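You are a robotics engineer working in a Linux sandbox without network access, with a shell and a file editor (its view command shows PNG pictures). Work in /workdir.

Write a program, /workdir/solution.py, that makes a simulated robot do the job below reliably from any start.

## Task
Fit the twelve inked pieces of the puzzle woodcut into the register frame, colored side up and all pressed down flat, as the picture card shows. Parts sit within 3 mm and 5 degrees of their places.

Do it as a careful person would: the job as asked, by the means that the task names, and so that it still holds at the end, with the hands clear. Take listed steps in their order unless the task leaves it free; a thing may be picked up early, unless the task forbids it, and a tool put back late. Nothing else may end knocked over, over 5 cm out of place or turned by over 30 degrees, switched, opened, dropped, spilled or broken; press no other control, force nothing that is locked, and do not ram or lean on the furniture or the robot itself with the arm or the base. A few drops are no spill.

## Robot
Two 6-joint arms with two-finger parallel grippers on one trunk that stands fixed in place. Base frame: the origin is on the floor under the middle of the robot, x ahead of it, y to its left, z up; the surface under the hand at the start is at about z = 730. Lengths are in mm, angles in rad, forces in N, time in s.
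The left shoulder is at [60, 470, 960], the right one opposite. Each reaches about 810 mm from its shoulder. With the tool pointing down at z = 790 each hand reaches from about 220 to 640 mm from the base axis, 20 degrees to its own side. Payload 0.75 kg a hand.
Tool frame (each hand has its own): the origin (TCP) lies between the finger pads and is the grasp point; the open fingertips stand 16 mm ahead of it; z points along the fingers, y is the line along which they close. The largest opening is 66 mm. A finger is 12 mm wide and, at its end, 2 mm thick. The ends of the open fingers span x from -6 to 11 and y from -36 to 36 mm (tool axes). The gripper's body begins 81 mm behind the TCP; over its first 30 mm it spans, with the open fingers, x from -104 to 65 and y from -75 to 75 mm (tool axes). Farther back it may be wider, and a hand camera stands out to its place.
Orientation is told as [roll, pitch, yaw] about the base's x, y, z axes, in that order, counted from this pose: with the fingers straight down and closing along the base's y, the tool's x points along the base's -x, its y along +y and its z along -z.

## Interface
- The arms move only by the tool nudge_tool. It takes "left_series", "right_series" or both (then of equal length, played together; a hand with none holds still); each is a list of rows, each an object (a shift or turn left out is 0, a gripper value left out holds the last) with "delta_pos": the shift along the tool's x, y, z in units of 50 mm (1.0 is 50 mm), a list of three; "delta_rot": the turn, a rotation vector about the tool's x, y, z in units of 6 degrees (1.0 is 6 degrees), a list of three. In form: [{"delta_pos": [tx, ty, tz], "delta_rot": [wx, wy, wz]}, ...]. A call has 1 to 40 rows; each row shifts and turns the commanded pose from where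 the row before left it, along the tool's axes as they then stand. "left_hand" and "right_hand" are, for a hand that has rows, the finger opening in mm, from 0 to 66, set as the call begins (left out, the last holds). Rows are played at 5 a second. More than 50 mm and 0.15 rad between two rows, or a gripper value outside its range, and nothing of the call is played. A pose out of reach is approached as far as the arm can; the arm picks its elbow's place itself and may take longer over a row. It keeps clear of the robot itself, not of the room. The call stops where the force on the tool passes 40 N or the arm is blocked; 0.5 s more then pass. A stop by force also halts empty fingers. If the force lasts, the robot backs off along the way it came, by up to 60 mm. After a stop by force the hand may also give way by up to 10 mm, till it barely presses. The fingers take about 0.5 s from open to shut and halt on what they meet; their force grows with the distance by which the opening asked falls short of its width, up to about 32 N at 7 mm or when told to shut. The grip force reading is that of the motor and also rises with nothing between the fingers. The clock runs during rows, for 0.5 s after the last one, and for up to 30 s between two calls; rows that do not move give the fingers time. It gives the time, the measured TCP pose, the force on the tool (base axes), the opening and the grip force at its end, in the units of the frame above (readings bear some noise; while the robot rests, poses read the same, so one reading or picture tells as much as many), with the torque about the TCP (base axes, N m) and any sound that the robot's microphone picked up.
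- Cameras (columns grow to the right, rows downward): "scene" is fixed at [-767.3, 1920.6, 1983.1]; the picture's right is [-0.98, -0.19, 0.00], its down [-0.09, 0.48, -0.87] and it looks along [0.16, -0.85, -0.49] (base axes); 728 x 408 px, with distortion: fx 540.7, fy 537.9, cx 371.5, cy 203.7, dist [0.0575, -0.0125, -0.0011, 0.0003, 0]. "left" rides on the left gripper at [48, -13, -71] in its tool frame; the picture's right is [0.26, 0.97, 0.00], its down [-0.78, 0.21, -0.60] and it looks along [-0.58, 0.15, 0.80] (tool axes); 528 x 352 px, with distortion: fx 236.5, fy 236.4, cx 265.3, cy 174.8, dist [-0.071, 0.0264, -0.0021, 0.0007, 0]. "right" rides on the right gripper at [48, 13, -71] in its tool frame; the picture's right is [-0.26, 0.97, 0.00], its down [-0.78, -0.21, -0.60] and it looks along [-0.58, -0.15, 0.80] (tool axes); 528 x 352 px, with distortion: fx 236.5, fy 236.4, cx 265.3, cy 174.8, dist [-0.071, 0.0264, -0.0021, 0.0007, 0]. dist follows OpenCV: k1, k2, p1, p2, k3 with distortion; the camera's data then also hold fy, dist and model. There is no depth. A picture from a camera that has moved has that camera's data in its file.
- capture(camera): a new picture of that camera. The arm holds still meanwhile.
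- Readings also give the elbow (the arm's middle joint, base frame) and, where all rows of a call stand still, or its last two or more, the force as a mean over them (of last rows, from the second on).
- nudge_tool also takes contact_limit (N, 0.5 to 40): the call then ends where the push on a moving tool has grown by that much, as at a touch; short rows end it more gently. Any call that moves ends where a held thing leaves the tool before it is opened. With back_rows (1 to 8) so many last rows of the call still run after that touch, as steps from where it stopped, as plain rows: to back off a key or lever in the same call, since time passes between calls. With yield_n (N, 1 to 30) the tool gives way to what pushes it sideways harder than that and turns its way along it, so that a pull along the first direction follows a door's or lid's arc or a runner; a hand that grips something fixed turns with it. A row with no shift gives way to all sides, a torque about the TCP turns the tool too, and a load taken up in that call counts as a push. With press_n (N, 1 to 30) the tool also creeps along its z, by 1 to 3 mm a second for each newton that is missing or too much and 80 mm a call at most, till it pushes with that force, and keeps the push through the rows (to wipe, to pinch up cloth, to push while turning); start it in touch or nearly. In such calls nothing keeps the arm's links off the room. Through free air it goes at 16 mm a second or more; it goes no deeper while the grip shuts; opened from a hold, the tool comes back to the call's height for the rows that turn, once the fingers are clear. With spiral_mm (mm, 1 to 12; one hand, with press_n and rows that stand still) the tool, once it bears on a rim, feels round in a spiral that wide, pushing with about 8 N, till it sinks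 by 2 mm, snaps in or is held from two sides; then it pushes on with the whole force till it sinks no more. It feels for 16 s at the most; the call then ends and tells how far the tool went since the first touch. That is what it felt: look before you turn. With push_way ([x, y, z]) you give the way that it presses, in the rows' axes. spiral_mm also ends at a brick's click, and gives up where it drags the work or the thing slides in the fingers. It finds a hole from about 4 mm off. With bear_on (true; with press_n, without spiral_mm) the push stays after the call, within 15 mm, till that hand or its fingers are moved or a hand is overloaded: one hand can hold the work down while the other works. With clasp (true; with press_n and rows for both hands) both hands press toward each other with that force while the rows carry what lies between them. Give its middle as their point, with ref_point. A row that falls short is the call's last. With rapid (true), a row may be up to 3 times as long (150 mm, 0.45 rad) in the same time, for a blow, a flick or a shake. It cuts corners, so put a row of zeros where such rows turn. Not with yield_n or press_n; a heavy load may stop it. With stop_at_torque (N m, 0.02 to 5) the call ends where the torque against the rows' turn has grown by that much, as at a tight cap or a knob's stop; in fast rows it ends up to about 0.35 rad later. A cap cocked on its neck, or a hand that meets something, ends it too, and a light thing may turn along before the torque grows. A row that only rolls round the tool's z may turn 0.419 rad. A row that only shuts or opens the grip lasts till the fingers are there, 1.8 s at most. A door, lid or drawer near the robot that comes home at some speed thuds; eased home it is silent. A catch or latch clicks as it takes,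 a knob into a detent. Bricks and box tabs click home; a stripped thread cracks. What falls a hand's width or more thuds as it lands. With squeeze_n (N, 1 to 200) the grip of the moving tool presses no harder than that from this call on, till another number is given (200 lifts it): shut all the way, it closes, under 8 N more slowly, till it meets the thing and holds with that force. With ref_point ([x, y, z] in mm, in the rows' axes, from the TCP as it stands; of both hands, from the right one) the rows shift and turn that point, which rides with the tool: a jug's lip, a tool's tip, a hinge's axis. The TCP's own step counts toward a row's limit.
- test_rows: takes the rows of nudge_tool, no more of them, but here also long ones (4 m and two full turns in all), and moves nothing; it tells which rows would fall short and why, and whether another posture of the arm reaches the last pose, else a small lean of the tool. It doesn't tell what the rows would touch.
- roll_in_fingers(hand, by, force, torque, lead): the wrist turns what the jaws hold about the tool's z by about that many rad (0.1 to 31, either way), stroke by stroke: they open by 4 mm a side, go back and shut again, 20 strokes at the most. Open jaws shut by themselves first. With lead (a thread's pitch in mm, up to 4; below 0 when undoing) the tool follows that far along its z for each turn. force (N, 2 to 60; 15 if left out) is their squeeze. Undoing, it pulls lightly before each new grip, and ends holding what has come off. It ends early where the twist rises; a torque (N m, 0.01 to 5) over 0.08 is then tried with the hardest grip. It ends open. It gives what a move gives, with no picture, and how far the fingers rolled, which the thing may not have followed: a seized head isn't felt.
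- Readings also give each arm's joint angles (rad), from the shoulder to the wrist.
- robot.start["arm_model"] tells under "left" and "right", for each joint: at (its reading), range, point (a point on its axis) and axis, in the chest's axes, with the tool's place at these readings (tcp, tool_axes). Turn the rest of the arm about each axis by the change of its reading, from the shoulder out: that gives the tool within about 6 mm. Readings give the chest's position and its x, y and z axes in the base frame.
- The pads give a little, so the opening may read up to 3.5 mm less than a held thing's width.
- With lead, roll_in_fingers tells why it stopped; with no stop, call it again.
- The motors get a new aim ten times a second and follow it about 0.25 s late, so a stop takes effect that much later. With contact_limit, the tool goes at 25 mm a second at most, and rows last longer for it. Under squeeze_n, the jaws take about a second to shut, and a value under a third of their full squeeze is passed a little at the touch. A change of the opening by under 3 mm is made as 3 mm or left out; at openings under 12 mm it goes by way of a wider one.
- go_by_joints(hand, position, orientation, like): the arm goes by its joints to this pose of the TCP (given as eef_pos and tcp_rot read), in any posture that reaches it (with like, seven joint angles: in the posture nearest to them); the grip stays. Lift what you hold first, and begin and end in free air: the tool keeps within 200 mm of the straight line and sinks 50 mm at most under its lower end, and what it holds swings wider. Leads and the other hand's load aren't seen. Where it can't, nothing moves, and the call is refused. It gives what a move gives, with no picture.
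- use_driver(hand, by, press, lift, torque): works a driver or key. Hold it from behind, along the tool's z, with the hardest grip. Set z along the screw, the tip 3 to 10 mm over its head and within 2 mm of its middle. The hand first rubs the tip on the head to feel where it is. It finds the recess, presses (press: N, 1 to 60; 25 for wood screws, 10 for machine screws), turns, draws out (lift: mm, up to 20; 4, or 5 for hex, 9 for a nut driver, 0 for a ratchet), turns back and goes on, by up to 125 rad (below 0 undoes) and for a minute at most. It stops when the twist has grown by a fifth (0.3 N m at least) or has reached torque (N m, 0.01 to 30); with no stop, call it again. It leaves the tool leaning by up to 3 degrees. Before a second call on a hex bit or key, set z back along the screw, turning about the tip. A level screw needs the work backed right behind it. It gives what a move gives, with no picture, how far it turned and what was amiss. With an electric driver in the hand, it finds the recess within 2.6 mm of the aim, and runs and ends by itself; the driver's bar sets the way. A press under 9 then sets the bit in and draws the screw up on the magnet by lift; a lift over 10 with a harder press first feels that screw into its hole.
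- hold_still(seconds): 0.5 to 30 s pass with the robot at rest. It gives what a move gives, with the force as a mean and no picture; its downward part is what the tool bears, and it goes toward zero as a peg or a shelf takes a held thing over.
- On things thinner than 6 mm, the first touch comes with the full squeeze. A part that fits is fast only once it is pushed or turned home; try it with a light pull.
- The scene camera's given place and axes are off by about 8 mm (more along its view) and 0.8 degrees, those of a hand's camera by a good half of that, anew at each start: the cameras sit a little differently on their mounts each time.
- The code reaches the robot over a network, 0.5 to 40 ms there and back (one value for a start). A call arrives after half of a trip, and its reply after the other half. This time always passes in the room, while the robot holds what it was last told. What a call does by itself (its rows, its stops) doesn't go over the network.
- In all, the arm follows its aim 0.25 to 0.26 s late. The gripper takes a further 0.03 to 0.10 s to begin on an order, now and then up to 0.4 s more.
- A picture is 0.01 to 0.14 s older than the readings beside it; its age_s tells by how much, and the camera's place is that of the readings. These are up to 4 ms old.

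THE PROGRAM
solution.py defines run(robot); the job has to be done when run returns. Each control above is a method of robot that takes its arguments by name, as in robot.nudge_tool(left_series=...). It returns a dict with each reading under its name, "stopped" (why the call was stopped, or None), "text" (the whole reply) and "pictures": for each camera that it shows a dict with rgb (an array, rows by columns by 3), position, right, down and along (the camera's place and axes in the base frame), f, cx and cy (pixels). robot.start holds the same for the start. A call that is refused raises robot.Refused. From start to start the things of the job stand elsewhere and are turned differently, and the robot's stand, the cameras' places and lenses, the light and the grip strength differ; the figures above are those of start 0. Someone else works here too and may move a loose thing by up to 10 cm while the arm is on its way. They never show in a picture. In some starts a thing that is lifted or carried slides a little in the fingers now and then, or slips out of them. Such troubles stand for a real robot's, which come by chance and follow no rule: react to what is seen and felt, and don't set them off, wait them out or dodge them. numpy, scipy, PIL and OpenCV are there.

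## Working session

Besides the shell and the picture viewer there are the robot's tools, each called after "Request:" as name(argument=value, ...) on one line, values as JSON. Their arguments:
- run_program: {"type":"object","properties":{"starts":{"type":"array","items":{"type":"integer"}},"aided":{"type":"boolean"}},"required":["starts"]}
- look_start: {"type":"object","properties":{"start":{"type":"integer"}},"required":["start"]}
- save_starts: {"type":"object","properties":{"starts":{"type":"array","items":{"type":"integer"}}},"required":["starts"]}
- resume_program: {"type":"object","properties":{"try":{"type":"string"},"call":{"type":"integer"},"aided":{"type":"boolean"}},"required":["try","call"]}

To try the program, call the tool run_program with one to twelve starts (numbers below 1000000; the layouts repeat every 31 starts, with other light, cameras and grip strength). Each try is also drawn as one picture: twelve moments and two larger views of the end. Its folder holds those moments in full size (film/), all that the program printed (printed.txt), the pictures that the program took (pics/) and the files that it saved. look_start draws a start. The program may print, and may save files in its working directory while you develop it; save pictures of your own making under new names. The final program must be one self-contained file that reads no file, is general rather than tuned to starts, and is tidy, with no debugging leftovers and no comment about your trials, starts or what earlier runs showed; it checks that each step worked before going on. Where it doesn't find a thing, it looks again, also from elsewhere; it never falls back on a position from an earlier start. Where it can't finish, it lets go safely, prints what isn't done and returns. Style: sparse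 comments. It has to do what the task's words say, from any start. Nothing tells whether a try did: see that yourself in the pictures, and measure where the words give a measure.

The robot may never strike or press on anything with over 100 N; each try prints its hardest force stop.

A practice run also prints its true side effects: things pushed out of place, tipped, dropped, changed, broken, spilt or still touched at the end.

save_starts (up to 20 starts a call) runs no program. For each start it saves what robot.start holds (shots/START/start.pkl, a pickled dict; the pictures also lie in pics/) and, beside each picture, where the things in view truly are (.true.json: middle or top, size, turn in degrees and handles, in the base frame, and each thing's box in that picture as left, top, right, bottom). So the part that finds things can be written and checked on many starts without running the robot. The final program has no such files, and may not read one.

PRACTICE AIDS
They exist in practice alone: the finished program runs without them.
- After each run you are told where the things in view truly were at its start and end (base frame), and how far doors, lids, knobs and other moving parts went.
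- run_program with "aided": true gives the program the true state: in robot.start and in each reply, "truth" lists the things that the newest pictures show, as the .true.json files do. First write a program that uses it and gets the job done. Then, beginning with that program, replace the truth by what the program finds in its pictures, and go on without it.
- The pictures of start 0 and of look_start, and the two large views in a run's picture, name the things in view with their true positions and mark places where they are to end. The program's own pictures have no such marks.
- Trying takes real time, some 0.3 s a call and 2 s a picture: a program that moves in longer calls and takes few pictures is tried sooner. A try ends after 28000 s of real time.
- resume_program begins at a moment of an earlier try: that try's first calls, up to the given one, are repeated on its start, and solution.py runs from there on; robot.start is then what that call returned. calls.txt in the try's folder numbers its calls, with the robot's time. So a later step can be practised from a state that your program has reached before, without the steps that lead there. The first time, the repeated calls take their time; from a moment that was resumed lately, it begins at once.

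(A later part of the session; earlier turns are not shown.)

View /tmp/m.png

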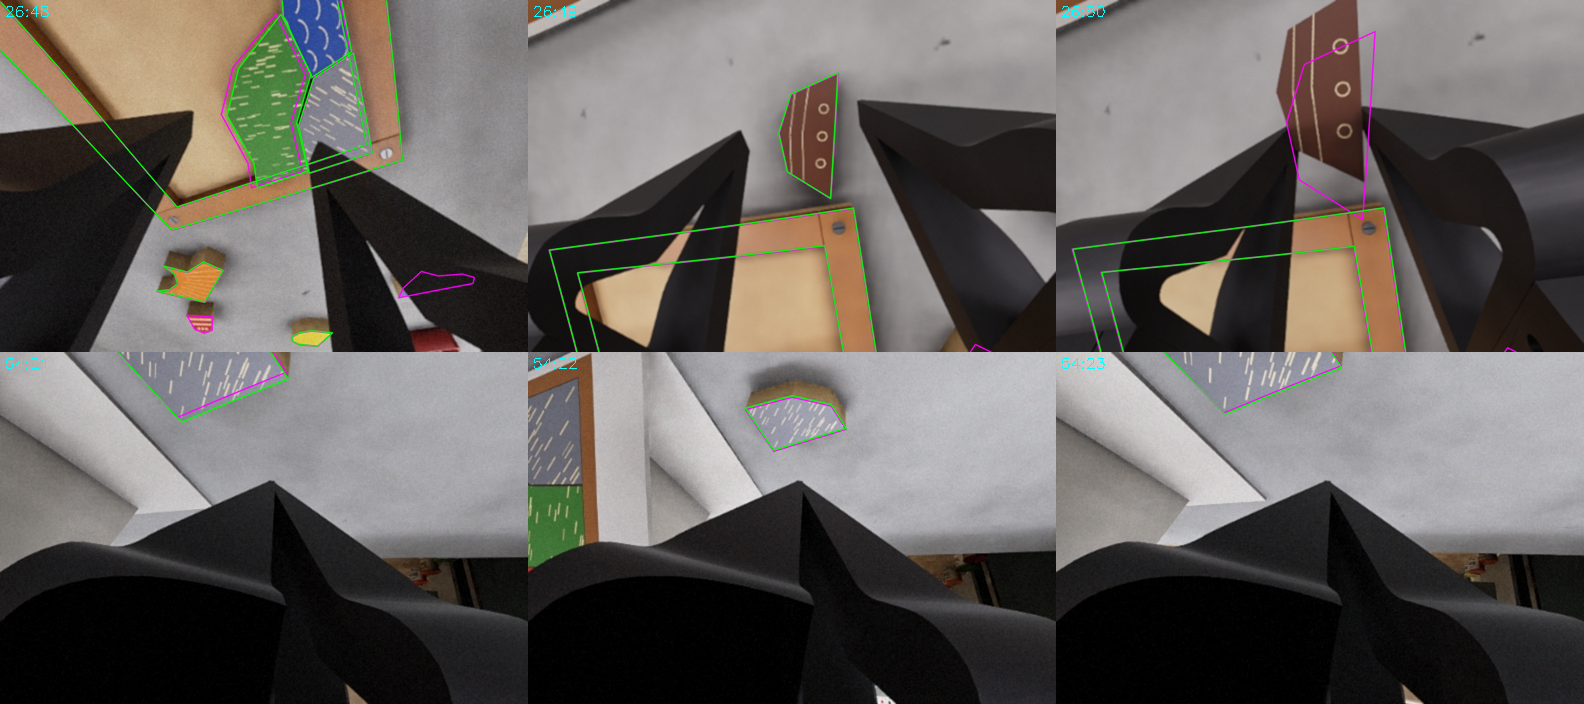

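```bash
cd /workdir && ls src dev && wc -l src/* && cat src/a_base* src/e_plan*
```

```text
dev:
Cs0.pkl
Cs1.pkl
W0.pkl
ba0.py
boot.pkl
boot.py
build.sh
card.png
card.py
card2.py
cardH.pkl
cardU.pkl
col.py
data.py
ed.py
env.py
ev.sh
fin.sh
finger.pkl
finger.py
fit0.py
frames.pkl
fric.py
fric_an.py
fric_an2.py
geo.py
hook.py
hull.py
hull2.py
kfit.py
kin.py
lay1.pkl
lay11.pkl
lay13.pkl
lay15.pkl
lay16.pkl
lay17.pkl
lay18.pkl
lay19.pkl
lay2.pkl
lay3.pkl
lay4.pkl
lay5.pkl
lay6.pkl
lay7.pkl
lay8.pkl
lay9.pkl
m2.py
mk_surv.py
mont.py
n.sh
plot.py
pred_left.pkl
pred_right.pkl
resume.py
show.py
survey.py
survey2.py
t_all.py
t_card.py
t_cor.py
t_dbg.py
t_edge.py
t_entry.py
t_fing.py
t_fit.py
t_fp.py
t_fric.py
t_fric2.py
t_fric3.py
t_g6.py
t_give.py
t_gr.py
t_grey.py
t_grey2.py
t_home.py
t_j.py
t_j2.py
t_j3.py
t_jit.py
t_jit2.py
t_jit3.py
t_jit4.py
t_lay.py
t_lp.py
t_noise.py
t_plan.py
t_plan2.py
t_play.py
t_q.py
t_reg.py
t_seq.py
t_st.py
t_st2.py
t_surv.py
t_tau.py
t_way.py
t_where.py
t_x.py
x_body.py
x_drag.py
x_jit.py
x_noise.py
x_res.py
x_sweep.py

src:
a_base.py
b_edges.py
b_find.py
c_model.py
d_eyes.py
e_plan.py
f_arm.py
g_job.py
h_job.py
  217 src/a_base.py
  156 src/b_edges.py
  162 src/b_find.py
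  148 src/c_model.py
  254 src/d_eyes.py
  157 src/e_plan.py
  206 src/f_arm.py
  255 src/g_job.py
  489 src/h_job.py
 2044 total
"""Fits the twelve pieces of the puzzle woodcut into the register frame.

The hand cameras find the frame and the pieces by their edges, and the same
pictures calibrate the arms. Lengths are in mm, angles in rad.
"""
from collections import Counter
from contextlib import suppress
from itertools import product

import cv2
import numpy as np
from scipy.ndimage import minimum_filter1d
from scipy.spatial.transform import Rotation

DEG = np.pi / 180


# ---------------------------------------------------------------- poses

def pose(rotation=np.eye(3), position=(0, 0, 0)):
    m = np.eye(4)
    m[:3, :3], m[:3, 3] = rotation, position
    return m


def shift(x=0, y=0, z=0):
    return pose(position=(x, y, z))


def turn(axis, angle):
    m = np.eye(4)
    i, j = (axis + 1) % 3, (axis + 2) % 3
    m[i, i] = m[j, j] = np.cos(angle)
    m[j, i] = np.sin(angle)
    m[i, j] = -m[j, i]
    return m


def flat(x, y, yaw, z=0):
    return shift(x, y, z) @ turn(2, yaw)


def inverse(m):
    return pose(m[:3, :3].T, -m[:3, :3].T @ m[:3, 3])


def apply(m, points):
    return points @ m[:3, :3].T + m[:3, 3]


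def motion(v):
    return pose(cv2.Rodrigues(np.array(v[3:], float))[0], v[:3])


def twist(m):
    return np.r_[m[:3, 3], Rotation.from_matrix(m[:3, :3]).as_rotvec()]


def adjoint(m):
    a = np.zeros((6, 6))
    a[:3, :3] = a[3:, 3:] = m[:3, :3]
    a[:3, 3:] = np.cross(m[:3, 3], m[:3, :3].T).T
    return a


def yaw_of(m):
    return np.arctan2(m[1, 0], m[0, 0])


def tilt_of(m):
    return np.arccos(np.clip(m[2, 2], -1, 1))


def wrap(angle):
    return (angle + np.pi) % (2 * np.pi) - np.pi


def unit(v):
    return v / np.linalg.norm(v)


def angle_between(a, b):
    return np.arctan2(a[0] * b[1] - a[1] * b[0], a[0] * b[0] + a[1] * b[1])


def spread(xy, z, tilt, yaw):
    return np.diag(np.square([xy, xy, z, tilt * DEG, tilt * DEG, yaw * DEG]))


# ---------------------------------------------------------------- outlines

def normals(outline):
    """Outward unit normals of a counter-clockwise outline's edges."""
    t = np.roll(outline, -1, 0) - outline
    return np.c_[t[:, 1], -t[:, 0]] / np.linalg.norm(t, axis=1)[:, None]


def grown(outline, by):
    n = normals(outline)
    m = np.roll(n, 1, 0)
    return outline + by * (n + m) / (1 + (n * m).sum(1))[:, None]


def distance(outline, points):
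    """Signed distance of points from an outline, negative inside."""
    t = np.roll(outline, -1, 0) - outline
    d = points[..., None, :2] - outline
    s = np.clip((d * t).sum(-1) / (t * t).sum(-1), 0, 1)
    gap = np.sqrt(np.square(d - s[..., None] * t).sum(-1).min(-1))
    spans = (d[..., 1] < 0) != (d[..., 1] < t[:, 1])
    left = (t[:, 0] * d[..., 1] - t[:, 1] * d[..., 0]) * t[:, 1] > 0
    return np.where((spans & left).sum(-1) % 2, -gap, gap)


def rim(outline, step):
    return np.concatenate([
        np.linspace(a, b, int(np.linalg.norm(b - a) / step) + 1, endpoint=False)
        for a, b in zip(outline, np.roll(outline, -1, 0))])


def grid(xs, ys):
    return np.stack(np.meshgrid(xs, ys), -1)


def lifted(points, z):
    return np.concatenate([points, np.full(points.shape[:-1] + (1,), float(z))], -1)


def rectangle(a, b):
    return np.array([[-a, -b], [a, -b], [a, b], [-a, b]], float)


# ---------------------------------------------------------------- the puzzle

TABLE = 730.0
THICK = 18.0
RAIL = 17.8
FLOOR = 9.0
INNER = rectangle(90.4, 67.9)
OUTER = rectangle(110.0, 87.5)

# The block as the picture card shows it: x to the right, y up, 180 x 135.
DRAWING = {
    'grey': [(0, 0), (56, 0), (52, 20), (32, 34), (0, 38)],
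    'blue': [(56, 0), (130, 0), (124, 24), (102, 18), (80, 24), (52, 20)],
    'teal': [(130, 0), (180, 0), (180, 50), (138, 50), (124, 24)],
    'green': [(0, 38), (32, 34), (52, 20), (80, 24), (68, 50), (50, 66), (18, 66), (0, 72)],
    'brown': [(80, 24), (102, 18), (124, 24), (138, 50), (68, 50)],
    'yellow': [(126, 50), (180, 50), (180, 80), (170, 93), (153, 99), (136, 93), (126, 80)],
    'white': [(84, 50), (126, 50), (126, 104), (102, 114), (84, 88)],
    'pink': [(50, 66), (68, 50), (84, 50), (84, 88), (68, 104), (46, 110)],
    'red': [(18, 66), (50, 66), (46, 110), (34, 122), (22, 110)],
    'black': [(0, 72), (18, 66), (22, 110), (34, 122), (34, 135), (0, 135)],
    'purple': [(34, 135), (34, 122), (46, 110), (68, 104), (84, 88), (102, 114), (108, 135)],
    'orange': [(108, 135), (102, 114), (126, 104), (126, 80), (136, 93), (153, 99), (170, 93),
               (180, 80), (180, 135)],
}
OUTLINE, HOME = {}, {}
for _name, _corners in DRAWING.items():
    _cut = grown(np.array(_corners, float), -0.4)
    _middle = (_cut.min(0) + _cut.max(0)) / 2
    OUTLINE[_name], HOME[_name] = _cut - _middle, _middle - (90, 67.5)
PIECES = list(DRAWING)


def borders(name):
    """For each neighbour, outward normal times length of the shared border."""
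    points = rim(np.array(DRAWING[name], float), 1)
    steps, out = np.roll(points, -1, 0) - points, normals(points)
    facing = {n: distance(np.array(DRAWING[n], float), points + steps / 2 + out) < 0 for n in PIECES if n != name}
    return {n: np.linalg.norm(steps[f], axis=1) @ out[f] for n, f in facing.items() if f.sum() > 3}


BORDERS = {n: borders(n) for n in PIECES}


# ---------------------------------------------------------------- the arms

HANDS = ('left', 'right')
SIDE = {'left': 1, 'right': -1}
SHOULDER = {h: np.array([60.0, 470.0 * SIDE[h], 960.0]) for h in HANDS}
SIGNS = {'left': np.array([-1, 1, 1, -1, 1, -1]), 'right': np.ones(6)}
AXES = (2, 1, 1, 2, 1, 2)
LINKS = ((0, 0, 0), (60, 0, 300), (0, 0, 300), (0, 0, 0), (0, 0, 0), (0, 0, 199.8))
LOWEST = np.array([-3.054, -1.815, 0.035, -3.054, -1.833, -3.054])
HIGHEST = np.array([3.054, 1.222, 3.107, 3.054, 2.199, 3.054])
DOWN = pose(np.diag([-1.0, 1.0, -1.0]))


def forward(hand, q, with_axes=False):
    m = pose(position=SHOULDER[hand])
    screws = []
    for axis, link, angle, sign in zip(AXES, LINKS, q, SIGNS[hand]):
        if with_axes:
            screws.append(sign * np.r_[np.cross(m[:3, 3], m[:3, axis]), m[:3, axis]])
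        m = m @ turn(axis, sign * angle) @ shift(*link)
    return (m, np.array(screws).T) if with_axes else m


def backward(hand, m):
    """Joint angles for a tool pose (or a stack of them), elbow up; NaN out of reach."""
    w = m[..., :3, 3] - m[..., :3, 2] * LINKS[5][2] - SHOULDER[hand]
    upper, fore, crook = np.hypot(60, 300), 300, np.arctan2(60, 300)
    c = ((w * w).sum(-1) - upper ** 2 - fore ** 2) / (2 * upper * fore)
    bend = np.arccos(np.where(np.abs(c) <= 1, c, np.nan))
    q1 = np.arctan2(w[..., 1], w[..., 0])
    q2 = (np.arctan2(np.hypot(w[..., 0], w[..., 1]), w[..., 2]) - crook
          - np.arctan2(fore * np.sin(bend), upper + fore * np.cos(bend)))
    q3 = bend + crook
    c1, s1, c2, s2 = np.cos(q1), np.sin(q1), np.cos(q2 + q3), np.sin(q2 + q3)
    forearm = np.stack([np.stack([c1 * c2, s1 * c2, -s2], -1),
                        np.stack([-s1, c1, 0 * c1], -1),
                        np.stack([c1 * s2, s1 * s2, c2], -1)], -2)
    r = forearm @ m[..., :3, :3]
    wrist = (np.arctan2(r[..., 1, 2], r[..., 0, 2]), np.arccos(np.clip(r[..., 2, 2], -1, 1)),
             np.arctan2(r[..., 2, 1], -r[..., 2, 0]))
    return np.stack((q1, q2, q3) + wrist, -1) * SIGNS[hand]


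# ---------------------------------------------------------------- grasps and room

HOVER = 32.0
TRUNK = 168.0
LEANS = np.arange(-36, 45, 4) * DEG
BODY = np.array([(-104, 28, -98), (-104, -28, -98), (-104, 28, -150), (-104, -28, -150), (64, 26, -66),
                 (64, -26, -66), (28, 75, -81), (28, -75, -81), (-28, 75, -81), (-28, -75, -81),
                 (28, 60, -45), (28, -60, -45), (-28, 55, -50), (-28, -55, -50),
                 (35, 35, -200), (35, -35, -200), (-35, 35, -200), (-35, -35, -200)], float)
FINGER_SKIN = np.array([(-1.5, 0, 15.5), (9, 0, 15.5), (-1.5, 2, 15.5), (9, 2, 15.5), (-5, 1, 6), (-4, 6, 6),
                        (11, 6, 6), (-9, 2, -5), (-7, 10, -5), (13, 10, -5)], float)


def finger_points(opening):
    points = FINGER_SKIN + np.multiply.outer(opening, (0, 0.5, 0))[..., None, :]
    return np.concatenate([points, points * (1, -1, 1)], -2)


def placed_points(poses, points):
    return points @ np.swapaxes(poses[..., :3, :3], -1, -2) + poses[..., None, :3, 3]


def pinches(name):
    """Ways to pinch a piece by its sides: (cost, pose of the fingertips' middle, width)."""
    outline = OUTLINE[name]
    points, centre = rim(outline, 0.4), FACE[name].mean(0)[:2]
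    sides = np.arctan2(*normals(outline).T[::-1]) - np.pi / 2
    options = []
    for angle in np.unique(np.round(np.r_[sides, np.arange(0, np.pi, 6 * DEG)] % np.pi, 2)):
        x, y = apply(turn(2, -angle), lifted(points - centre, 0))[:, :2].T

        def rate(middle):
            strip = np.abs(x - middle) <= 5
            if not strip.any():
                return np.inf, 0, 0
            cost, touch, flats = 0, [], 0
            for side in (1, -1):
                xs, ys = x[strip] - middle, side * y[strip]
                top = xs[ys > ys.max() - 0.15]
                outer = ys[np.abs(xs - xs[ys.argmax()]) > 2.5]
                slope = np.arctan((ys.max() - outer.max()) / 2.5) if len(outer) else 1.0
                if np.ptp(top) >= 5:
                    flats += 1
                elif np.abs(top).max() < 4.2:
                    cost += 0.7 + (slope / (35 * DEG)) ** 2
                else:
                    cost += 0.3 + (slope / (11 * DEG)) ** 2
                touch.append((top.min(), top.max()))
            apart = max(0, touch[0][0] - touch[1][1], touch[1][0] - touch[0][1])
            width = np.ptp(y[strip])
            cost += (apart / max(width, 1) / 0.25) ** 2 + (flats == 0)
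            return cost, (y[strip].max() + y[strip].min()) / 2, width

        middles = np.arange(-30, 31, 1.5)
        rated = np.array([rate(m) for m in middles])
        for i in range(1, len(middles) - 1):
            cost = rated[i - 1:i + 2, 0].max() + (middles[i] / 14) ** 2
            if cost < 8 and 14 < rated[i, 2] and rated[i - 1:i + 2, 2].max() < 56:
                options.append((cost + max(0, rated[i, 2] - 50) / 10, angle, middles[i], rated[i, 1], rated[i, 2]))
    kept = []
    for o in sorted(options):
        if all(abs(wrap(2 * (o[1] - k[1]))) > 16 * DEG or abs(o[2] - k[2]) > 7 for k in kept):
            kept.append(o)
    return [(cost, flat(*centre, angle) @ shift(middle, y, THICK), width) for cost, angle, middle, y, width in kept]


class Grasps:
    """All grasps of a piece: tool poses in its axes. The tool leans only about the line of closing."""

    def __init__(self, name):
        rows = []
        for cost, middle, width in pinches(name):
            for flip in (0, np.pi):
                for lean in LEANS:
                    depth = 6.0 - 2.5 * abs(np.sin(lean))
                    tool = middle @ shift(z=-depth) @ turn(2, flip) @ turn(1, -lean) @ DOWN @ shift(*-TIP)
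                    # A positive lean lowers the camera and flattens its view.
                    awkward = (lean / (20 * DEG)) ** 2 if lean > 0 else (lean / (36 * DEG)) ** 2
                    rows.append((cost + awkward, tool, width))
        self.cost, self.tool, self.width = map(np.array, zip(*rows))
        self.opening = np.minimum(self.width + 14, 66)


def stances():
    """Tool poses whose shut fingertips touch the origin, and how awkward they are."""
    for yaw in np.arange(0, 360, 15) * DEG:
        for lean in np.arange(-48, 33, 4) * DEG:
            tip = TIP + (5.2 * np.sign(lean), 0, 0)
            yield (lean / (30 * DEG)) ** 2, turn(2, yaw) @ turn(1, -lean) @ DOWN @ shift(*-tip)


STANCE_COST, STANCES = map(np.array, zip(*stances()))
SHUT = np.linspace([(-1.3, 1.5, 15.4), (8.9, 1.5, 15.4)], [(-10, 7.5, -10), (14, 11.5, -10)], 18).reshape(-1, 3)
SHUT = placed_points(STANCES, np.r_[SHUT, SHUT * (1, -1, 1)])
BITES, STANDOFF = (7.0, 12.0), 4.5


def strain(q):
    """How uneasy postures are: 0 at ease, infinite out of range."""
    q = np.nan_to_num(q, nan=9.0)
    room = np.minimum(q - LOWEST, HIGHEST - q)
    cost = (np.maximum(0, 0.95 - q[..., 2]) / 0.25) ** 2 + (np.maximum(0, 0.15 - room[..., 1]) / 0.09) ** 2
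    cost += (np.maximum(0, 0.3 - room[..., 5]) / 0.15) ** 2 + (np.maximum(0, 0.6 - q[..., 4]) / 0.25) ** 2
    fine = (room.min(-1) > 0.02) & (room[..., 5] > 0.1) & (q[..., 2] > 0.48) & (q[..., 4] > 0.25)
    return np.where(fine & (np.abs(q[..., 3]) < 1.6), cost, np.inf)


class Room:
    """Heights of what stands on the table, and the card."""

    CORNER, CELL = np.array([100, -700]), 1.0

    def __init__(self, eyes, without=None, margin=2):
        model, self.card = eyes.model, eyes.card
        self.heights = np.full((1500, 850), TABLE, np.float32)
        frame = model.where('frame')
        if self.card is None:
            self.card = frame @ shift(y=160)
        self._raise(frame, OUTER, TABLE + RAIL)
        self._raise(frame, INNER, TABLE + FLOOR)
        others = [n for n in PIECES if n in model.base and n != without and n not in model.holder]
        for top, n in sorted((apply(model.where(n), LINES[n][:, 0])[:, 2].max(), n) for n in others):
            self._raise(model.where(n), OUTLINE[n], top)
        self.heights = cv2.dilate(self.heights, cv2.getStructuringElement(cv2.MORPH_ELLIPSE, (2 * margin + 1,) * 2))

    def _raise(self, where, outline, height):
        corners = (apply(where, lifted(outline, THICK / 2))[:, :2] - self.CORNER) / self.CELL
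        cv2.fillPoly(self.heights, [np.int32(corners * 16)], float(height), shift=4)

    def above(self, points):
        cell = np.round((points[..., :2] - self.CORNER) / self.CELL).astype(int)
        rows, columns = self.heights.shape
        return points[..., 2] - self.heights[cell[..., 1].clip(0, rows - 1), cell[..., 0].clip(0, columns - 1)]

    def leeway(self, points):
        """How far points keep from the card and from the robot's trunk."""
        p = apply(inverse(self.card @ CARD_SLOPE), points)
        card = np.maximum(np.maximum(p[..., 2], np.abs(p[..., 0]) - 220), p[..., 1] - 315)
        return np.minimum(card, np.where(points[..., 2] > TABLE + 50, points[..., 0] - TRUNK, np.inf))

    def hand_cost(self, tools, opening):
        """Cost of how near the hand comes to the card, the trunk and the table."""
        body = placed_points(tools, BODY)
        gap = np.minimum(self.leeway(body).min(-1), body[..., 2].min(-1) - TABLE - 22)
        gap = np.minimum(gap, self.leeway(placed_points(tools, finger_points(opening))).min(-1) + 6)
        return np.where(gap > 10, (np.maximum(0, 25 - gap) / 12) ** 2, np.inf)

    def finger_cost(self, tools, width, opening):
        gap = np.minimum(*[self.above(placed_points(tools, finger_points(w))).min(-1) for w in (width, opening)])
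        return np.where(gap > 0.5, 0.0, np.inf)


def reach_cost(model, room, hand, tools, opening):
    low, high = (strain(model.joints_for(hand, shift(z=z) @ tools)) for z in (-2, HOVER + 12))
    return np.maximum(low, high) + room.hand_cost(tools, opening)
```

```bash
cd /workdir && cat src/f_arm* src/g_job*
```

```text
# ---------------------------------------------------------------- moving

class Trouble(Exception):
    """A step did not work out."""


FRICTION = np.array([2.2, 16.3, 6.2, 2.4, 3.0, 2.6]) / 1000
SCATTER = np.array([1.0, 2.0, 3.0, 2.0, 3.0, 2.5]) / 1000
SLIGHT = 2e-4
FOLD = np.array([0, -0.55, 1, 0, -0.3, 0])
STILL = {'delta_pos': [0, 0, 0]}
DOWNWARD = np.array([0, 0, -1.0])


def sag(hand, q):
    tool, screws = forward(hand, q, True)
    rise = (screws[:3].T + np.cross(screws[3:].T, apply(tool, np.array([0, 0, -110]))))[:, 2] / 1000
    elbow = 0.06 * np.cos(q[1]) + 0.3 * np.sin(q[1])
    return (np.array([0, 3.1 + 31.5 * elbow, 2, 0, 0, 0]) - np.array([0, 21.8, 24, 60, 46, 0]) * rise) / 1000


def loading(hand, q):
    """The shoulder's friction grows with its load."""
    return np.array([1, max(0.1 + 38.3 * sag(hand, q)[1], 0.4), 1, 1, 1, 1])


class Arm:
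    """Drives one arm, leading each joint by its sag and friction, which it learns as it goes."""

    def __init__(self, robot, hand, model):
        self.robot, self.hand, self.model = robot, hand, model
        self.lead = np.c_[np.zeros(6), FRICTION]
        self.doubt = np.array([np.diag([2e-3, 0.15 * f + 5e-4]) ** 2 for f in FRICTION])
        self.note(robot.start)
        self.aim, self.lost, self.opening = self.read, False, 66.0
        picture = robot.start['pictures'][hand]
        u, _, v = np.linalg.svd(np.c_[picture['right'], picture['down'], picture['along']])
        model.mount[hand] = inverse(self.read) @ pose(u @ v, picture['position'])

    def note(self, reply):
        rotation = Rotation.from_euler('xyz', reply[self.hand + '_tcp_rot']).as_matrix()
        self.read = pose(rotation, reply[self.hand + '_eef_pos']) @ DOWN
        self.width = reply[self.hand + '_grip_width']
        self.q = backward(self.hand, self.read)
        self.model.follow(self.hand, self.q)

    def tool(self):
        return self.model.tool(self.hand)

    def reaches(self, tool):
        q = self.model.joints_for(self.hand, tool)
        return np.all((q > LOWEST) & (q < HIGHEST))

    def joints(self, tool):
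        if not self.reaches(tool):
            raise Trouble('out of reach')
        return self.model.joints_for(self.hand, tool)

    def shoot(self):
        shot = Shot(self.robot.capture(camera=self.hand)['pictures'][self.hand], self.hand, self.width)
        shot.q = self.q
        return shot

    def reset(self, q):
        """Goes to a posture by joints, which also makes the commanded pose known."""
        aim = forward(self.hand, q - sag(self.hand, q))
        angles = Rotation.from_matrix((aim @ DOWN)[:3, :3]).as_euler('xyz')
        self.note(self.robot.go_by_joints(hand=self.hand, position=aim[:3, 3].tolist(), orientation=angles.tolist(),
                                          like=np.insert(q, 2, 0).tolist()))
        self.aim, self.lost = aim, False

    def regain(self):
        """A stop leaves the commanded pose unknown: lifts the hand clear and sets it anew."""
        self.aim = forward(self.hand, self.q - sag(self.hand, self.q))
        self.send(self.rows_to(shift(z=40) @ self.aim))
        self.reset(self.q)

    def send(self, rows):
        for i in range(0, len(rows), 40):
            reply = self.robot.nudge_tool(**{self.hand + '_series': rows[i:i + 40], self.hand + '_hand': self.opening})
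            self.note(reply)
            self.lost |= bool(reply['stopped']) or 'out of reach' in reply['text']
            if reply['stopped']:
                raise Trouble(reply['stopped'])

    def grip(self, opening):
        self.opening = float(opening)
        self.send([STILL] * 3)

    def rows_to(self, aim):
        """Rows are given in steps of 0.1 mm and 0.01 degrees, as the robot takes them."""
        step, rows = twist(inverse(self.aim) @ aim), []
        for left in range(int(max(np.linalg.norm(step[:3]) / 45, np.linalg.norm(step[3:]) / 0.14)) + 1, 0, -1):
            step = twist(inverse(self.aim) @ aim) / left
            move, angles = step[:3].round(1), (step[3:] / DEG).round(2)
            self.aim = self.aim @ motion(np.r_[move, angles * DEG])
            rows.append({'delta_pos': (move / 50).tolist(), 'delta_rot': (angles / 6).tolist()})
        return rows

    def play(self, path, free=True):
        """Follows a path of postures. Only moves in free air teach it anything."""
        hand, start, last, way, rows = self.hand, self.q, self.q, np.zeros(6), []
        offset, friction = self.lead.T
        urge = np.tanh(np.ptp(np.r_[[start], path], axis=0) / SCATTER)
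        for q in path:
            moves = np.abs(q - last) > SLIGHT
            way = np.where(moves, np.sign(q - last), way)
            stops = [] if rows else [(last, 0.8)]
            last = np.where(moves, q, last)
            for posture, share in stops + [(last, 1)]:
                command = posture - sag(hand, posture) - offset + share * way * urge * friction * loading(hand, posture)
                rows += self.rows_to(forward(hand, np.clip(command, LOWEST + 0.003, HIGHEST - 0.003)))
        self.send(rows + [STILL])
        if free and not self.lost:
            way *= (np.abs(last - start) > 3 * SCATTER) * loading(hand, last)
            self.learn(self.q - last, way, np.abs(last - start).max())

    def learn(self, error, way, moved):
        for j in range(6):
            self.doubt[j, 0, 0] += 2e-4 ** 2 + 1e-3 ** 2 * min(moved, 1)
            if way[j]:
                rate, noise = np.array([1, -way[j]]), 1.5 * SCATTER[j] * (1 + min(moved / 0.4, 1))
                gain = self.doubt[j] @ rate / (rate @ self.doubt[j] @ rate + noise ** 2)
                self.lead[j] += gain * np.clip(error[j], -3 * noise, 3 * noise)
                self.doubt[j] -= np.outer(gain, rate @ self.doubt[j])

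    def relax(self):
        self.play([self.q], False)

    def slide(self, tool, free=True, step=12.0):
        """Moves in a straight line."""
        here = self.tool()
        way = twist(inverse(here) @ tool)
        count = int(max(np.linalg.norm(way[:3]) / step, np.linalg.norm(way[3:]) / 0.1)) + 2
        shares = np.sin(np.arange(1, count + 1) / count * np.pi / 2)
        self.play([self.joints(here @ motion(s * way)) for s in shares], free)
        if self.lost:
            raise Trouble('out of reach')

    def push(self, tool, way, slack, most=4.0, step=12.0):
        """Slides to a pose, and leans farther along `way` while the hand stays short. Gives whether it got there."""
        more = 0
        for _ in range(3):
            self.slide(shift(*more * way) @ tool, False, step)
            short = -self.error(tool) @ way
            if short < slack or more == most:
                break
            more = min(more + short, most)
            if not self.reaches(shift(*more * way) @ tool):
                break
        return short < slack

    def rise(self, by):
        self.slide(self.raised(by))

    def raised(self, by):
        """The tool's pose so much higher, drawn toward the shoulder if it has to be."""
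        here = self.tool()
        back = (SHOULDER[self.hand] - here[:3, 3]) * (1, 1, 0)
        for share in (0, 0.01, 0.02, 0.04):
            tool = shift(*(share * back)) @ shift(z=by) @ here
            if np.isfinite(self.model.joints_for(self.hand, tool)).all():
                break
        return tool

    def error(self, tool):
        """Offset of the fingertips from where that pose has them."""
        return apply(self.tool(), TIP) - apply(tool, TIP)

    def travel(self, tool, room, points, height, opening):
        """Goes to a pose by joints, with these points of the tool that high over the table and clear of the card."""
        hand, model = self.hand, self.model

        def lowest(m):
            return apply(m, points)[:, 2].min() - TABLE

        if self.lost:
            self.regain()
        if lowest(self.tool()) < height - 8:
            self.rise(height - lowest(self.tool()))
        start, goal = self.q, self.joints(tool)
        first, last = lowest(self.tool()), lowest(tool)
        span = np.linalg.norm(tool[:3, 3] - self.tool()[:3, 3])
        count = int(max(span / 26, np.abs(goal - start).max() / 0.1)) + 3
        for fold in (0, 0.15, -0.15, 0.3, -0.3, 0.5, -0.5, 0.75, 1.0):
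            path, gaps = [], []
            for share in (1 - np.cos(np.arange(1, count + 1) / count * np.pi)) / 2:
                bow = np.sin(share * np.pi)
                q = start + share * (goal - start) + fold * bow * FOLD
                level = max(first + share * (last - first), min(first, last) + min(span / 8, 10) * bow)
                for _ in range(4):
                    m = model.tool(hand, q)
                    lack = max(level - lowest(m), (TABLE + 45 - apply(m, BODY)[:, 2].min()) - 30 * (1 - bow))
                    q[1] -= lack / np.linalg.norm((m[:3, 3] - SHOULDER[hand])[:2])
                path.append(q)
                gaps.append(room.leeway(apply(model.tool(hand, q), np.r_[points, BODY])).min())
            if min(gaps) > min(20, gaps[0] - 5, gaps[-1] - 5) and min(q[2] for q in path) > 0.35:
                break
        else:
            raise Trouble('there is no clear way')
        self.opening = float(opening)
        self.play(path[:-1] + [goal])
        if self.lost:
            self.reset(goal)


# ---------------------------------------------------------------- planning

ORDER = ['grey', 'blue', 'teal', 'green', 'brown', 'orange', 'yellow', 'purple', 'black', 'white', 'red', 'pink']
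FOOT = {n: lifted(OUTLINE[n], 0) for n in PIECES}
MIDDLE = {n: FACE[n].mean(0) for n in PIECES}
LIP = RAIL - FLOOR
MOVES = grid(*[np.arange(-6, 6.1, 0.25)] * 2).reshape(-1, 2)
WAYS = np.c_[np.cos(np.arange(24) * 15 * DEG), np.sin(np.arange(24) * 15 * DEG)]
DIP, SLOPE = 4.0, 11.0


def dipped(name, way, slope, depth, move):
    """Offset of a piece whose foot falls by `slope` along `way`, to that depth below the other pieces' tops."""
    along = OUTLINE[name] @ way
    edge, angle = along.max() * way, min(np.arctan(slope / np.ptp(along)), 13 * DEG)
    return shift(*(edge + move), THICK - depth) @ motion([0, 0, 0, -angle * way[1], angle * way[0], 0]) @ shift(*-edge)


def off_rail(name, move, margin):
    """The nearest offset that keeps the piece so far from the frame's rails."""
    foot = HOME[name] + OUTLINE[name]
    return np.clip(move, INNER[0] + margin - foot.min(0), INNER[2] - margin - foot.max(0))


class Planner:
    """Chooses grasps, postures and places from what the model holds."""

    def __init__(self, eyes):
        self.eyes, self.model = eyes, eyes.model
        self.grasps = {n: Grasps(n) for n in PIECES}

    def home(self, name):
        return self.model.where('frame') @ shift(*HOME[name], FLOOR)

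    def offset(self, name):
        return inverse(self.home(name)) @ self.model.where(name)

    def near_home(self, name, mm, degrees):
        if name not in self.model.base or name in self.model.holder:
            return False
        m = self.offset(name)
        return np.hypot(*m[:2, 3]) < mm and abs(yaw_of(m)) < degrees * DEG

    def inside(self, name):
        """Whether the piece lies flat on the frame's floor, at or near its place."""
        return self.near_home(name, 8, 12) and abs(self.offset(name)[2, 3]) < 1.5 and tilt_of(self.offset(name)) < 2 * DEG

    def rail_gap(self, name):
        return (INNER[2] - np.abs(apply(self.offset(name), FOOT[name])[:, :2] + HOME[name])).min()

    def on_frame(self, name):
        if name not in self.model.base:
            return False
        foot = apply(inverse(self.model.where('frame')) @ self.model.where(name), FOOT[name])
        return distance(INNER, foot).min() < 0

    def outward(self, name):
        """The way in which a piece is packed, to leave room for the neighbours still to come."""
        facing = sum((b for n, b in BORDERS[name].items() if not self.inside(n)), np.zeros(2))
        return np.clip(-facing / 12, -1, 1)

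    def easiest(self, tools, room, stay, cost=0):
        """Of all stances, each given as the poses it passes through, the easiest: (cost, hand, first pose)."""
        options = []
        for hand in HANDS:
            roll = np.nan_to_num(self.model.joints_for(hand, tools[0])[:, 5]) - self.model.q[hand][5]
            total = reach_cost(self.model, room, hand, tools, 0.0).max(0) + STANCE_COST + cost + 0.4 * np.abs(roll)
            options.append((total.min() + 2 * (hand != stay), hand, tools[0, total.argmin()]))
        return min(options, key=lambda option: option[0])

    def stance(self, point, stay, back=np.eye(4)):
        """How the fingertips, set back so far, best point at a place."""
        return self.easiest((shift(*point) @ STANCES @ back)[None], Room(self.eyes), stay)

    def pick_costs(self, name, room, where):
        grasps = self.grasps[name]
        tools = where @ grasps.tool
        cost = np.array([reach_cost(self.model, room, h, tools, grasps.opening) for h in HANDS])
        return cost + room.finger_cost(tools, grasps.width, grasps.opening)

    def place_costs(self, name, room):
        grasps = self.grasps[name]
        tools = self.home(name) @ grasps.tool
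        cost = 1.5 * np.array([reach_cost(self.model, room, h, tools, grasps.opening) for h in HANDS])
        return cost + np.minimum(room.finger_cost(tools, grasps.width + 4, grasps.opening), 1.0)

    def stages(self, name, room):
        """Level poses on free table near the frame."""
        frame = self.model.where('frame')
        spots = grid(np.arange(-170, 131, 20), np.arange(-320, 321, 20)).reshape(-1, 2) + frame[:2, 3]
        free = cv2.distanceTransform(np.uint8(room.heights < TABLE + 1), cv2.DIST_L2, 5)
        cells = np.int32(spots - room.CORNER)
        gap = np.minimum(free[cells[:, 1], cells[:, 0]], room.leeway(lifted(spots, TABLE)) - 10)
        spots = spots[gap > np.linalg.norm(OUTLINE[name], axis=1).max() + 12]
        return np.array([flat(*s, yaw, TABLE) for s in spots for yaw in np.arange(0, 360, 30) * DEG]).reshape(-1, 4, 4)

    def plan(self, name, shunned):
        """Gives (hand, grasp, pose to set the piece down for a new grasp or None), or None if it can't be pinched."""
        grasps, room, where = self.grasps[name], Room(self.eyes, name), self.model.where(name)
        pick, place = self.pick_costs(name, room, where) + shunned, self.place_costs(name, room)
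        if not np.isfinite(pick).any():
            return None
        direct = pick + place + grasps.cost
        h, g = np.unravel_index(direct.argmin(), direct.shape)
        best = (direct[h, g], HANDS[h], g, None)
        first, second = 0.5 * (pick + grasps.cost), place + grasps.cost
        stages = self.stages(name, room)
        if best[0] > second.min() + first.min() + 4 and len(stages):

            def leg(cost):
                options = [(h, g) for h in (0, 1) for g in np.argsort(cost[h])[:10]]
                return options, np.array([cost[h, g] + reach_cost(
                    self.model, room, HANDS[h], stages @ grasps.tool[g], grasps.opening[g]) for h, g in options])

            (options, there), (_, on) = leg(first), leg(second)
            detour = sum(np.linalg.norm(stages[:, :2, 3] - m[:2, 3], axis=1) for m in (where, self.home(name)))
            total = there.min(0) + on.min(0) + detour / 500 + 3
            s = total.argmin()
            h, g = options[there[:, s].argmin()]
            best = min(best, (total[s], HANDS[h], g, stages[s]), key=lambda option: option[0])
        return best[1:] if np.isfinite(best[0]) else None

    def sides(self, name, room):
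        """Free points on a piece's top edge to push it from, as nearly through its middle as the fingers grip.

        Gives (point, outward normal, way of the push, by how much it misses the middle).
        """
        where = self.model.where(name)
        middle, points = apply(where, MIDDLE[name]), apply(where, lifted(rim(OUTLINE[name], 2.5), THICK))
        out = lifted(normals(points[:, :2]), 0)
        straight = (np.roll(out, 2, 0) * np.roll(out, -1, 0)).sum(1) > 0.85
        for i in np.flatnonzero(straight & (room.above(points + 8 * out) > BITES[0] + 0.5)):
            way = apply(turn(2, np.clip(angle_between(-out[i], middle - points[i]), -0.45, 0.45)), -out[i])
            yield points[i], out[i], way, abs(np.cross(way, middle - points[i])[2])

    def pushed(self, name, point, move):
        """Where a piece gets to if one point of it is taken along: its middle swings aside."""
        where = self.model.where(name)
        lever = (apply(where, MIDDLE[name]) - point)[:2]
        rate = np.linalg.norm(lever) / (lever @ lever + 1.5 * np.square(OUTLINE[name]).sum(1).mean())
        slant = angle_between(move, lever)
        swing = 2 * np.arctan(np.tan(slant / 2) * np.exp(rate * np.linalg.norm(move))) - slant
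        return shift(*(point + move)) @ turn(2, swing) @ shift(*-point) @ where

    def contact(self, point, out, move, room, stay, bite):
        """How the shut fingers, so deep beside a piece, best push it at that point. An overhanging side would climb."""
        ahead, deep = (np.where(SHUT[..., 2] < z, SHUT @ -out, -np.inf) for z in (bite, bite - 4))
        leading = ahead > ahead.max(1)[:, None] - 0.4
        moves = point - (SHUT * leading[..., None]).sum(1) / leading.sum(1)[:, None] * (1, 1, 0) - (0, 0, bite)
        tools = STANCES.copy()
        tools[:, :3, 3] += moves
        clear = room.above(SHUT + (moves + STANDOFF * out)[:, None]).min(1) > 0.5
        cost = np.where(clear, 0.6 * (ahead.max(1) - deep.max(1)) ** 2 + 8 / bite, np.inf)
        return self.easiest(np.array([tools, shift(*move) @ tools]), room, stay, cost)

    def best_shove(self, options, room, stay, limit=np.inf):
        """The best of the options (cost, point, normal, move) as (hand, pose, point, normal, move)."""
        best = (limit, None)
        for (cost, *push), bite in product(sorted(options, key=lambda option: option[0])[:100], BITES):
            if cost < best[0] - 1:
                more, hand, tool = self.contact(*push, room, stay, bite)
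                best = min(best, (cost + 0.5 * more, (hand, tool, *push)), key=lambda option: option[0])
        return best[1]

    def way_home(self, name, goal, stay):
        """A push toward an offset from the piece's place."""
        room, where, options = Room(self.eyes), self.model.where(name), []
        outline = rim(OUTLINE[name], 6)
        target = apply(self.home(name), lifted(outline + goal, 0))

        def amiss(m):
            return np.sqrt(np.square(apply(m, lifted(outline, 0)) - target)[:, :2].sum(1).mean())

        for point, out, way, miss in self.sides(name, room):
            left, length = min((amiss(self.pushed(name, point, s * way)), s) for s in np.arange(0.5, 12, 0.5))
            if left < amiss(where) - 0.25:
                span = np.linalg.norm(apply(where, MIDDLE[name]) - point)
                options.append((6 * left + miss / 6 + span / 30 + 6 * (1 + out @ way), point, out, length * way))
        return self.best_shove(options, room, stay)

    def ease(self, name, room, where):
        return (self.pick_costs(name, room, where) + self.grasps[name].cost).min()

    def way_out(self, name, stay):
        """A push that brings a piece to where it can be pinched better, if it is hard to take as it lies."""
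        room, others, where = Room(self.eyes), Room(self.eyes, name, 0), self.model.where(name)
        outline, options, now = lifted(rim(OUTLINE[name], 3), 0), [], self.ease(name, Room(self.eyes, name), where)
        if now < 10:
            return None
        for point, out, way, miss in list(self.sides(name, room))[::2]:
            costs, step = [], 5 if miss > 4 else 8
            for length in np.arange(step, 130, step):
                there = self.pushed(name, point, length * way)
                if others.above(apply(there, outline)).min() < -3 or abs(yaw_of(inverse(where) @ there)) > 40 * DEG:
                    break
                costs.append(self.ease(name, others, there))
                if len(costs) > 1:
                    cost = min(max(costs[-2:]), 25 + costs[-1]) + length / 15
                    options.append((cost, point, out, min(length - step / 2, 42) * way))
        return self.best_shove(options, room, stay, now + 2)

    def clearance(self, name, other):
        """How far the other piece keeps out of this one's place."""
        foot = apply(inverse(self.home(name)) @ self.model.where(other), lifted(rim(OUTLINE[other], 1), 0))
        return distance(OUTLINE[name], foot).min()

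    def propped(self, name):
        """Whether anything lies under the piece that could hold it tilted."""
        face = apply(self.model.where(name), FACE[name] * (1, 1, 0)) * (1, 1, 0)
        return np.ptp(Room(self.eyes, name, 4).above(face)) > 1

    def gap_map(self, name):
        """A function that gives how far points around the piece's place are from the pieces in the frame."""
        cell, half = 0.1, np.abs(OUTLINE[name]).max(0) + 10
        free = np.ones(np.int32(2 * half[::-1] / cell), np.uint8)
        for other in PIECES:
            if other != name and self.inside(other):
                foot = apply(inverse(self.home(name)) @ self.model.where(other), FOOT[other])
                cv2.fillPoly(free, [np.int32((foot[:, :2] + half) / cell * 16)], 0, shift=4)
        gaps = cell * (cv2.distanceTransform(free, cv2.DIST_L2, 5) - cv2.distanceTransform(1 - free, cv2.DIST_L2, 5))

        def gap(points):
            cells = np.int32((points + half) / cell + 0.5)
            return np.minimum(gaps[cells[..., 1], cells[..., 0]], 2.6)

        return gap

    def room_for(self, name):
        return self.gap_map(name)(rim(OUTLINE[name], 1.2) + MOVES[:, None]).min(1).max()

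    def entry(self, name, hand, tried):
        """How the held piece dips into its gap: (way, slope, move), level or, if that is tight, with a corner first."""
        gap, room, points = self.gap_map(name), Room(self.eyes), rim(OUTLINE[name], 1.2)
        facing, far_off = normals(points), 0.12 * np.linalg.norm(MOVES, axis=1)
        grip = inverse(self.model.where(name)) @ self.model.tool(hand)
        on_rail = np.abs(off_rail(name, MOVES, 2.6) - MOVES).max(1)
        score = 2 * gap(points + MOVES[:, None]).min(1) + 0.4 - far_off - 0.25 * on_rail
        options = [(score.max() - sum(not slope for _, slope, _ in tried), WAYS[0], 0, MOVES[score.argmax()])]
        for way in WAYS:
            offset = dipped(name, way, SLOPE, DIP, 0)
            foot = apply(offset, lifted(points, 0))
            low = foot[:, 2] < THICK - 0.7
            corner = foot[low, :2] + (THICK - foot[low, 2:]) * offset[:2, 2]
            score = 0.8 * gap(corner + MOVES[:, None]).min(1) - far_off - 0.1 * on_rail
            # Walls on both sides of the corner centre the piece as it is pushed into them.
            sides = facing[low & (gap(points + 3.5 * facing) < 0.3) & (facing @ way > 0.2)] @ (-way[1], way[0])
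            wedge = min(sides.max(initial=0), -sides.min(initial=0), 0.5)
            behind = min(gap(points[facing @ way < -0.1] + 1.5 * way).min(), 1.5)
            reach = reach_cost(self.model, room, hand, self.home(name) @ offset @ grip, 66.0)
            again = sum(slope > 0 and way @ old > 0.6 for old, slope, _ in tried)
            worth = score.max() + 2.4 * wedge + behind - 0.3 * reach - again - (0.5 if len(sides) else 1.5)
            options.append((worth, way, SLOPE, MOVES[score.argmax()]))
        return max(options, key=lambda option: option[0])[1:]
```

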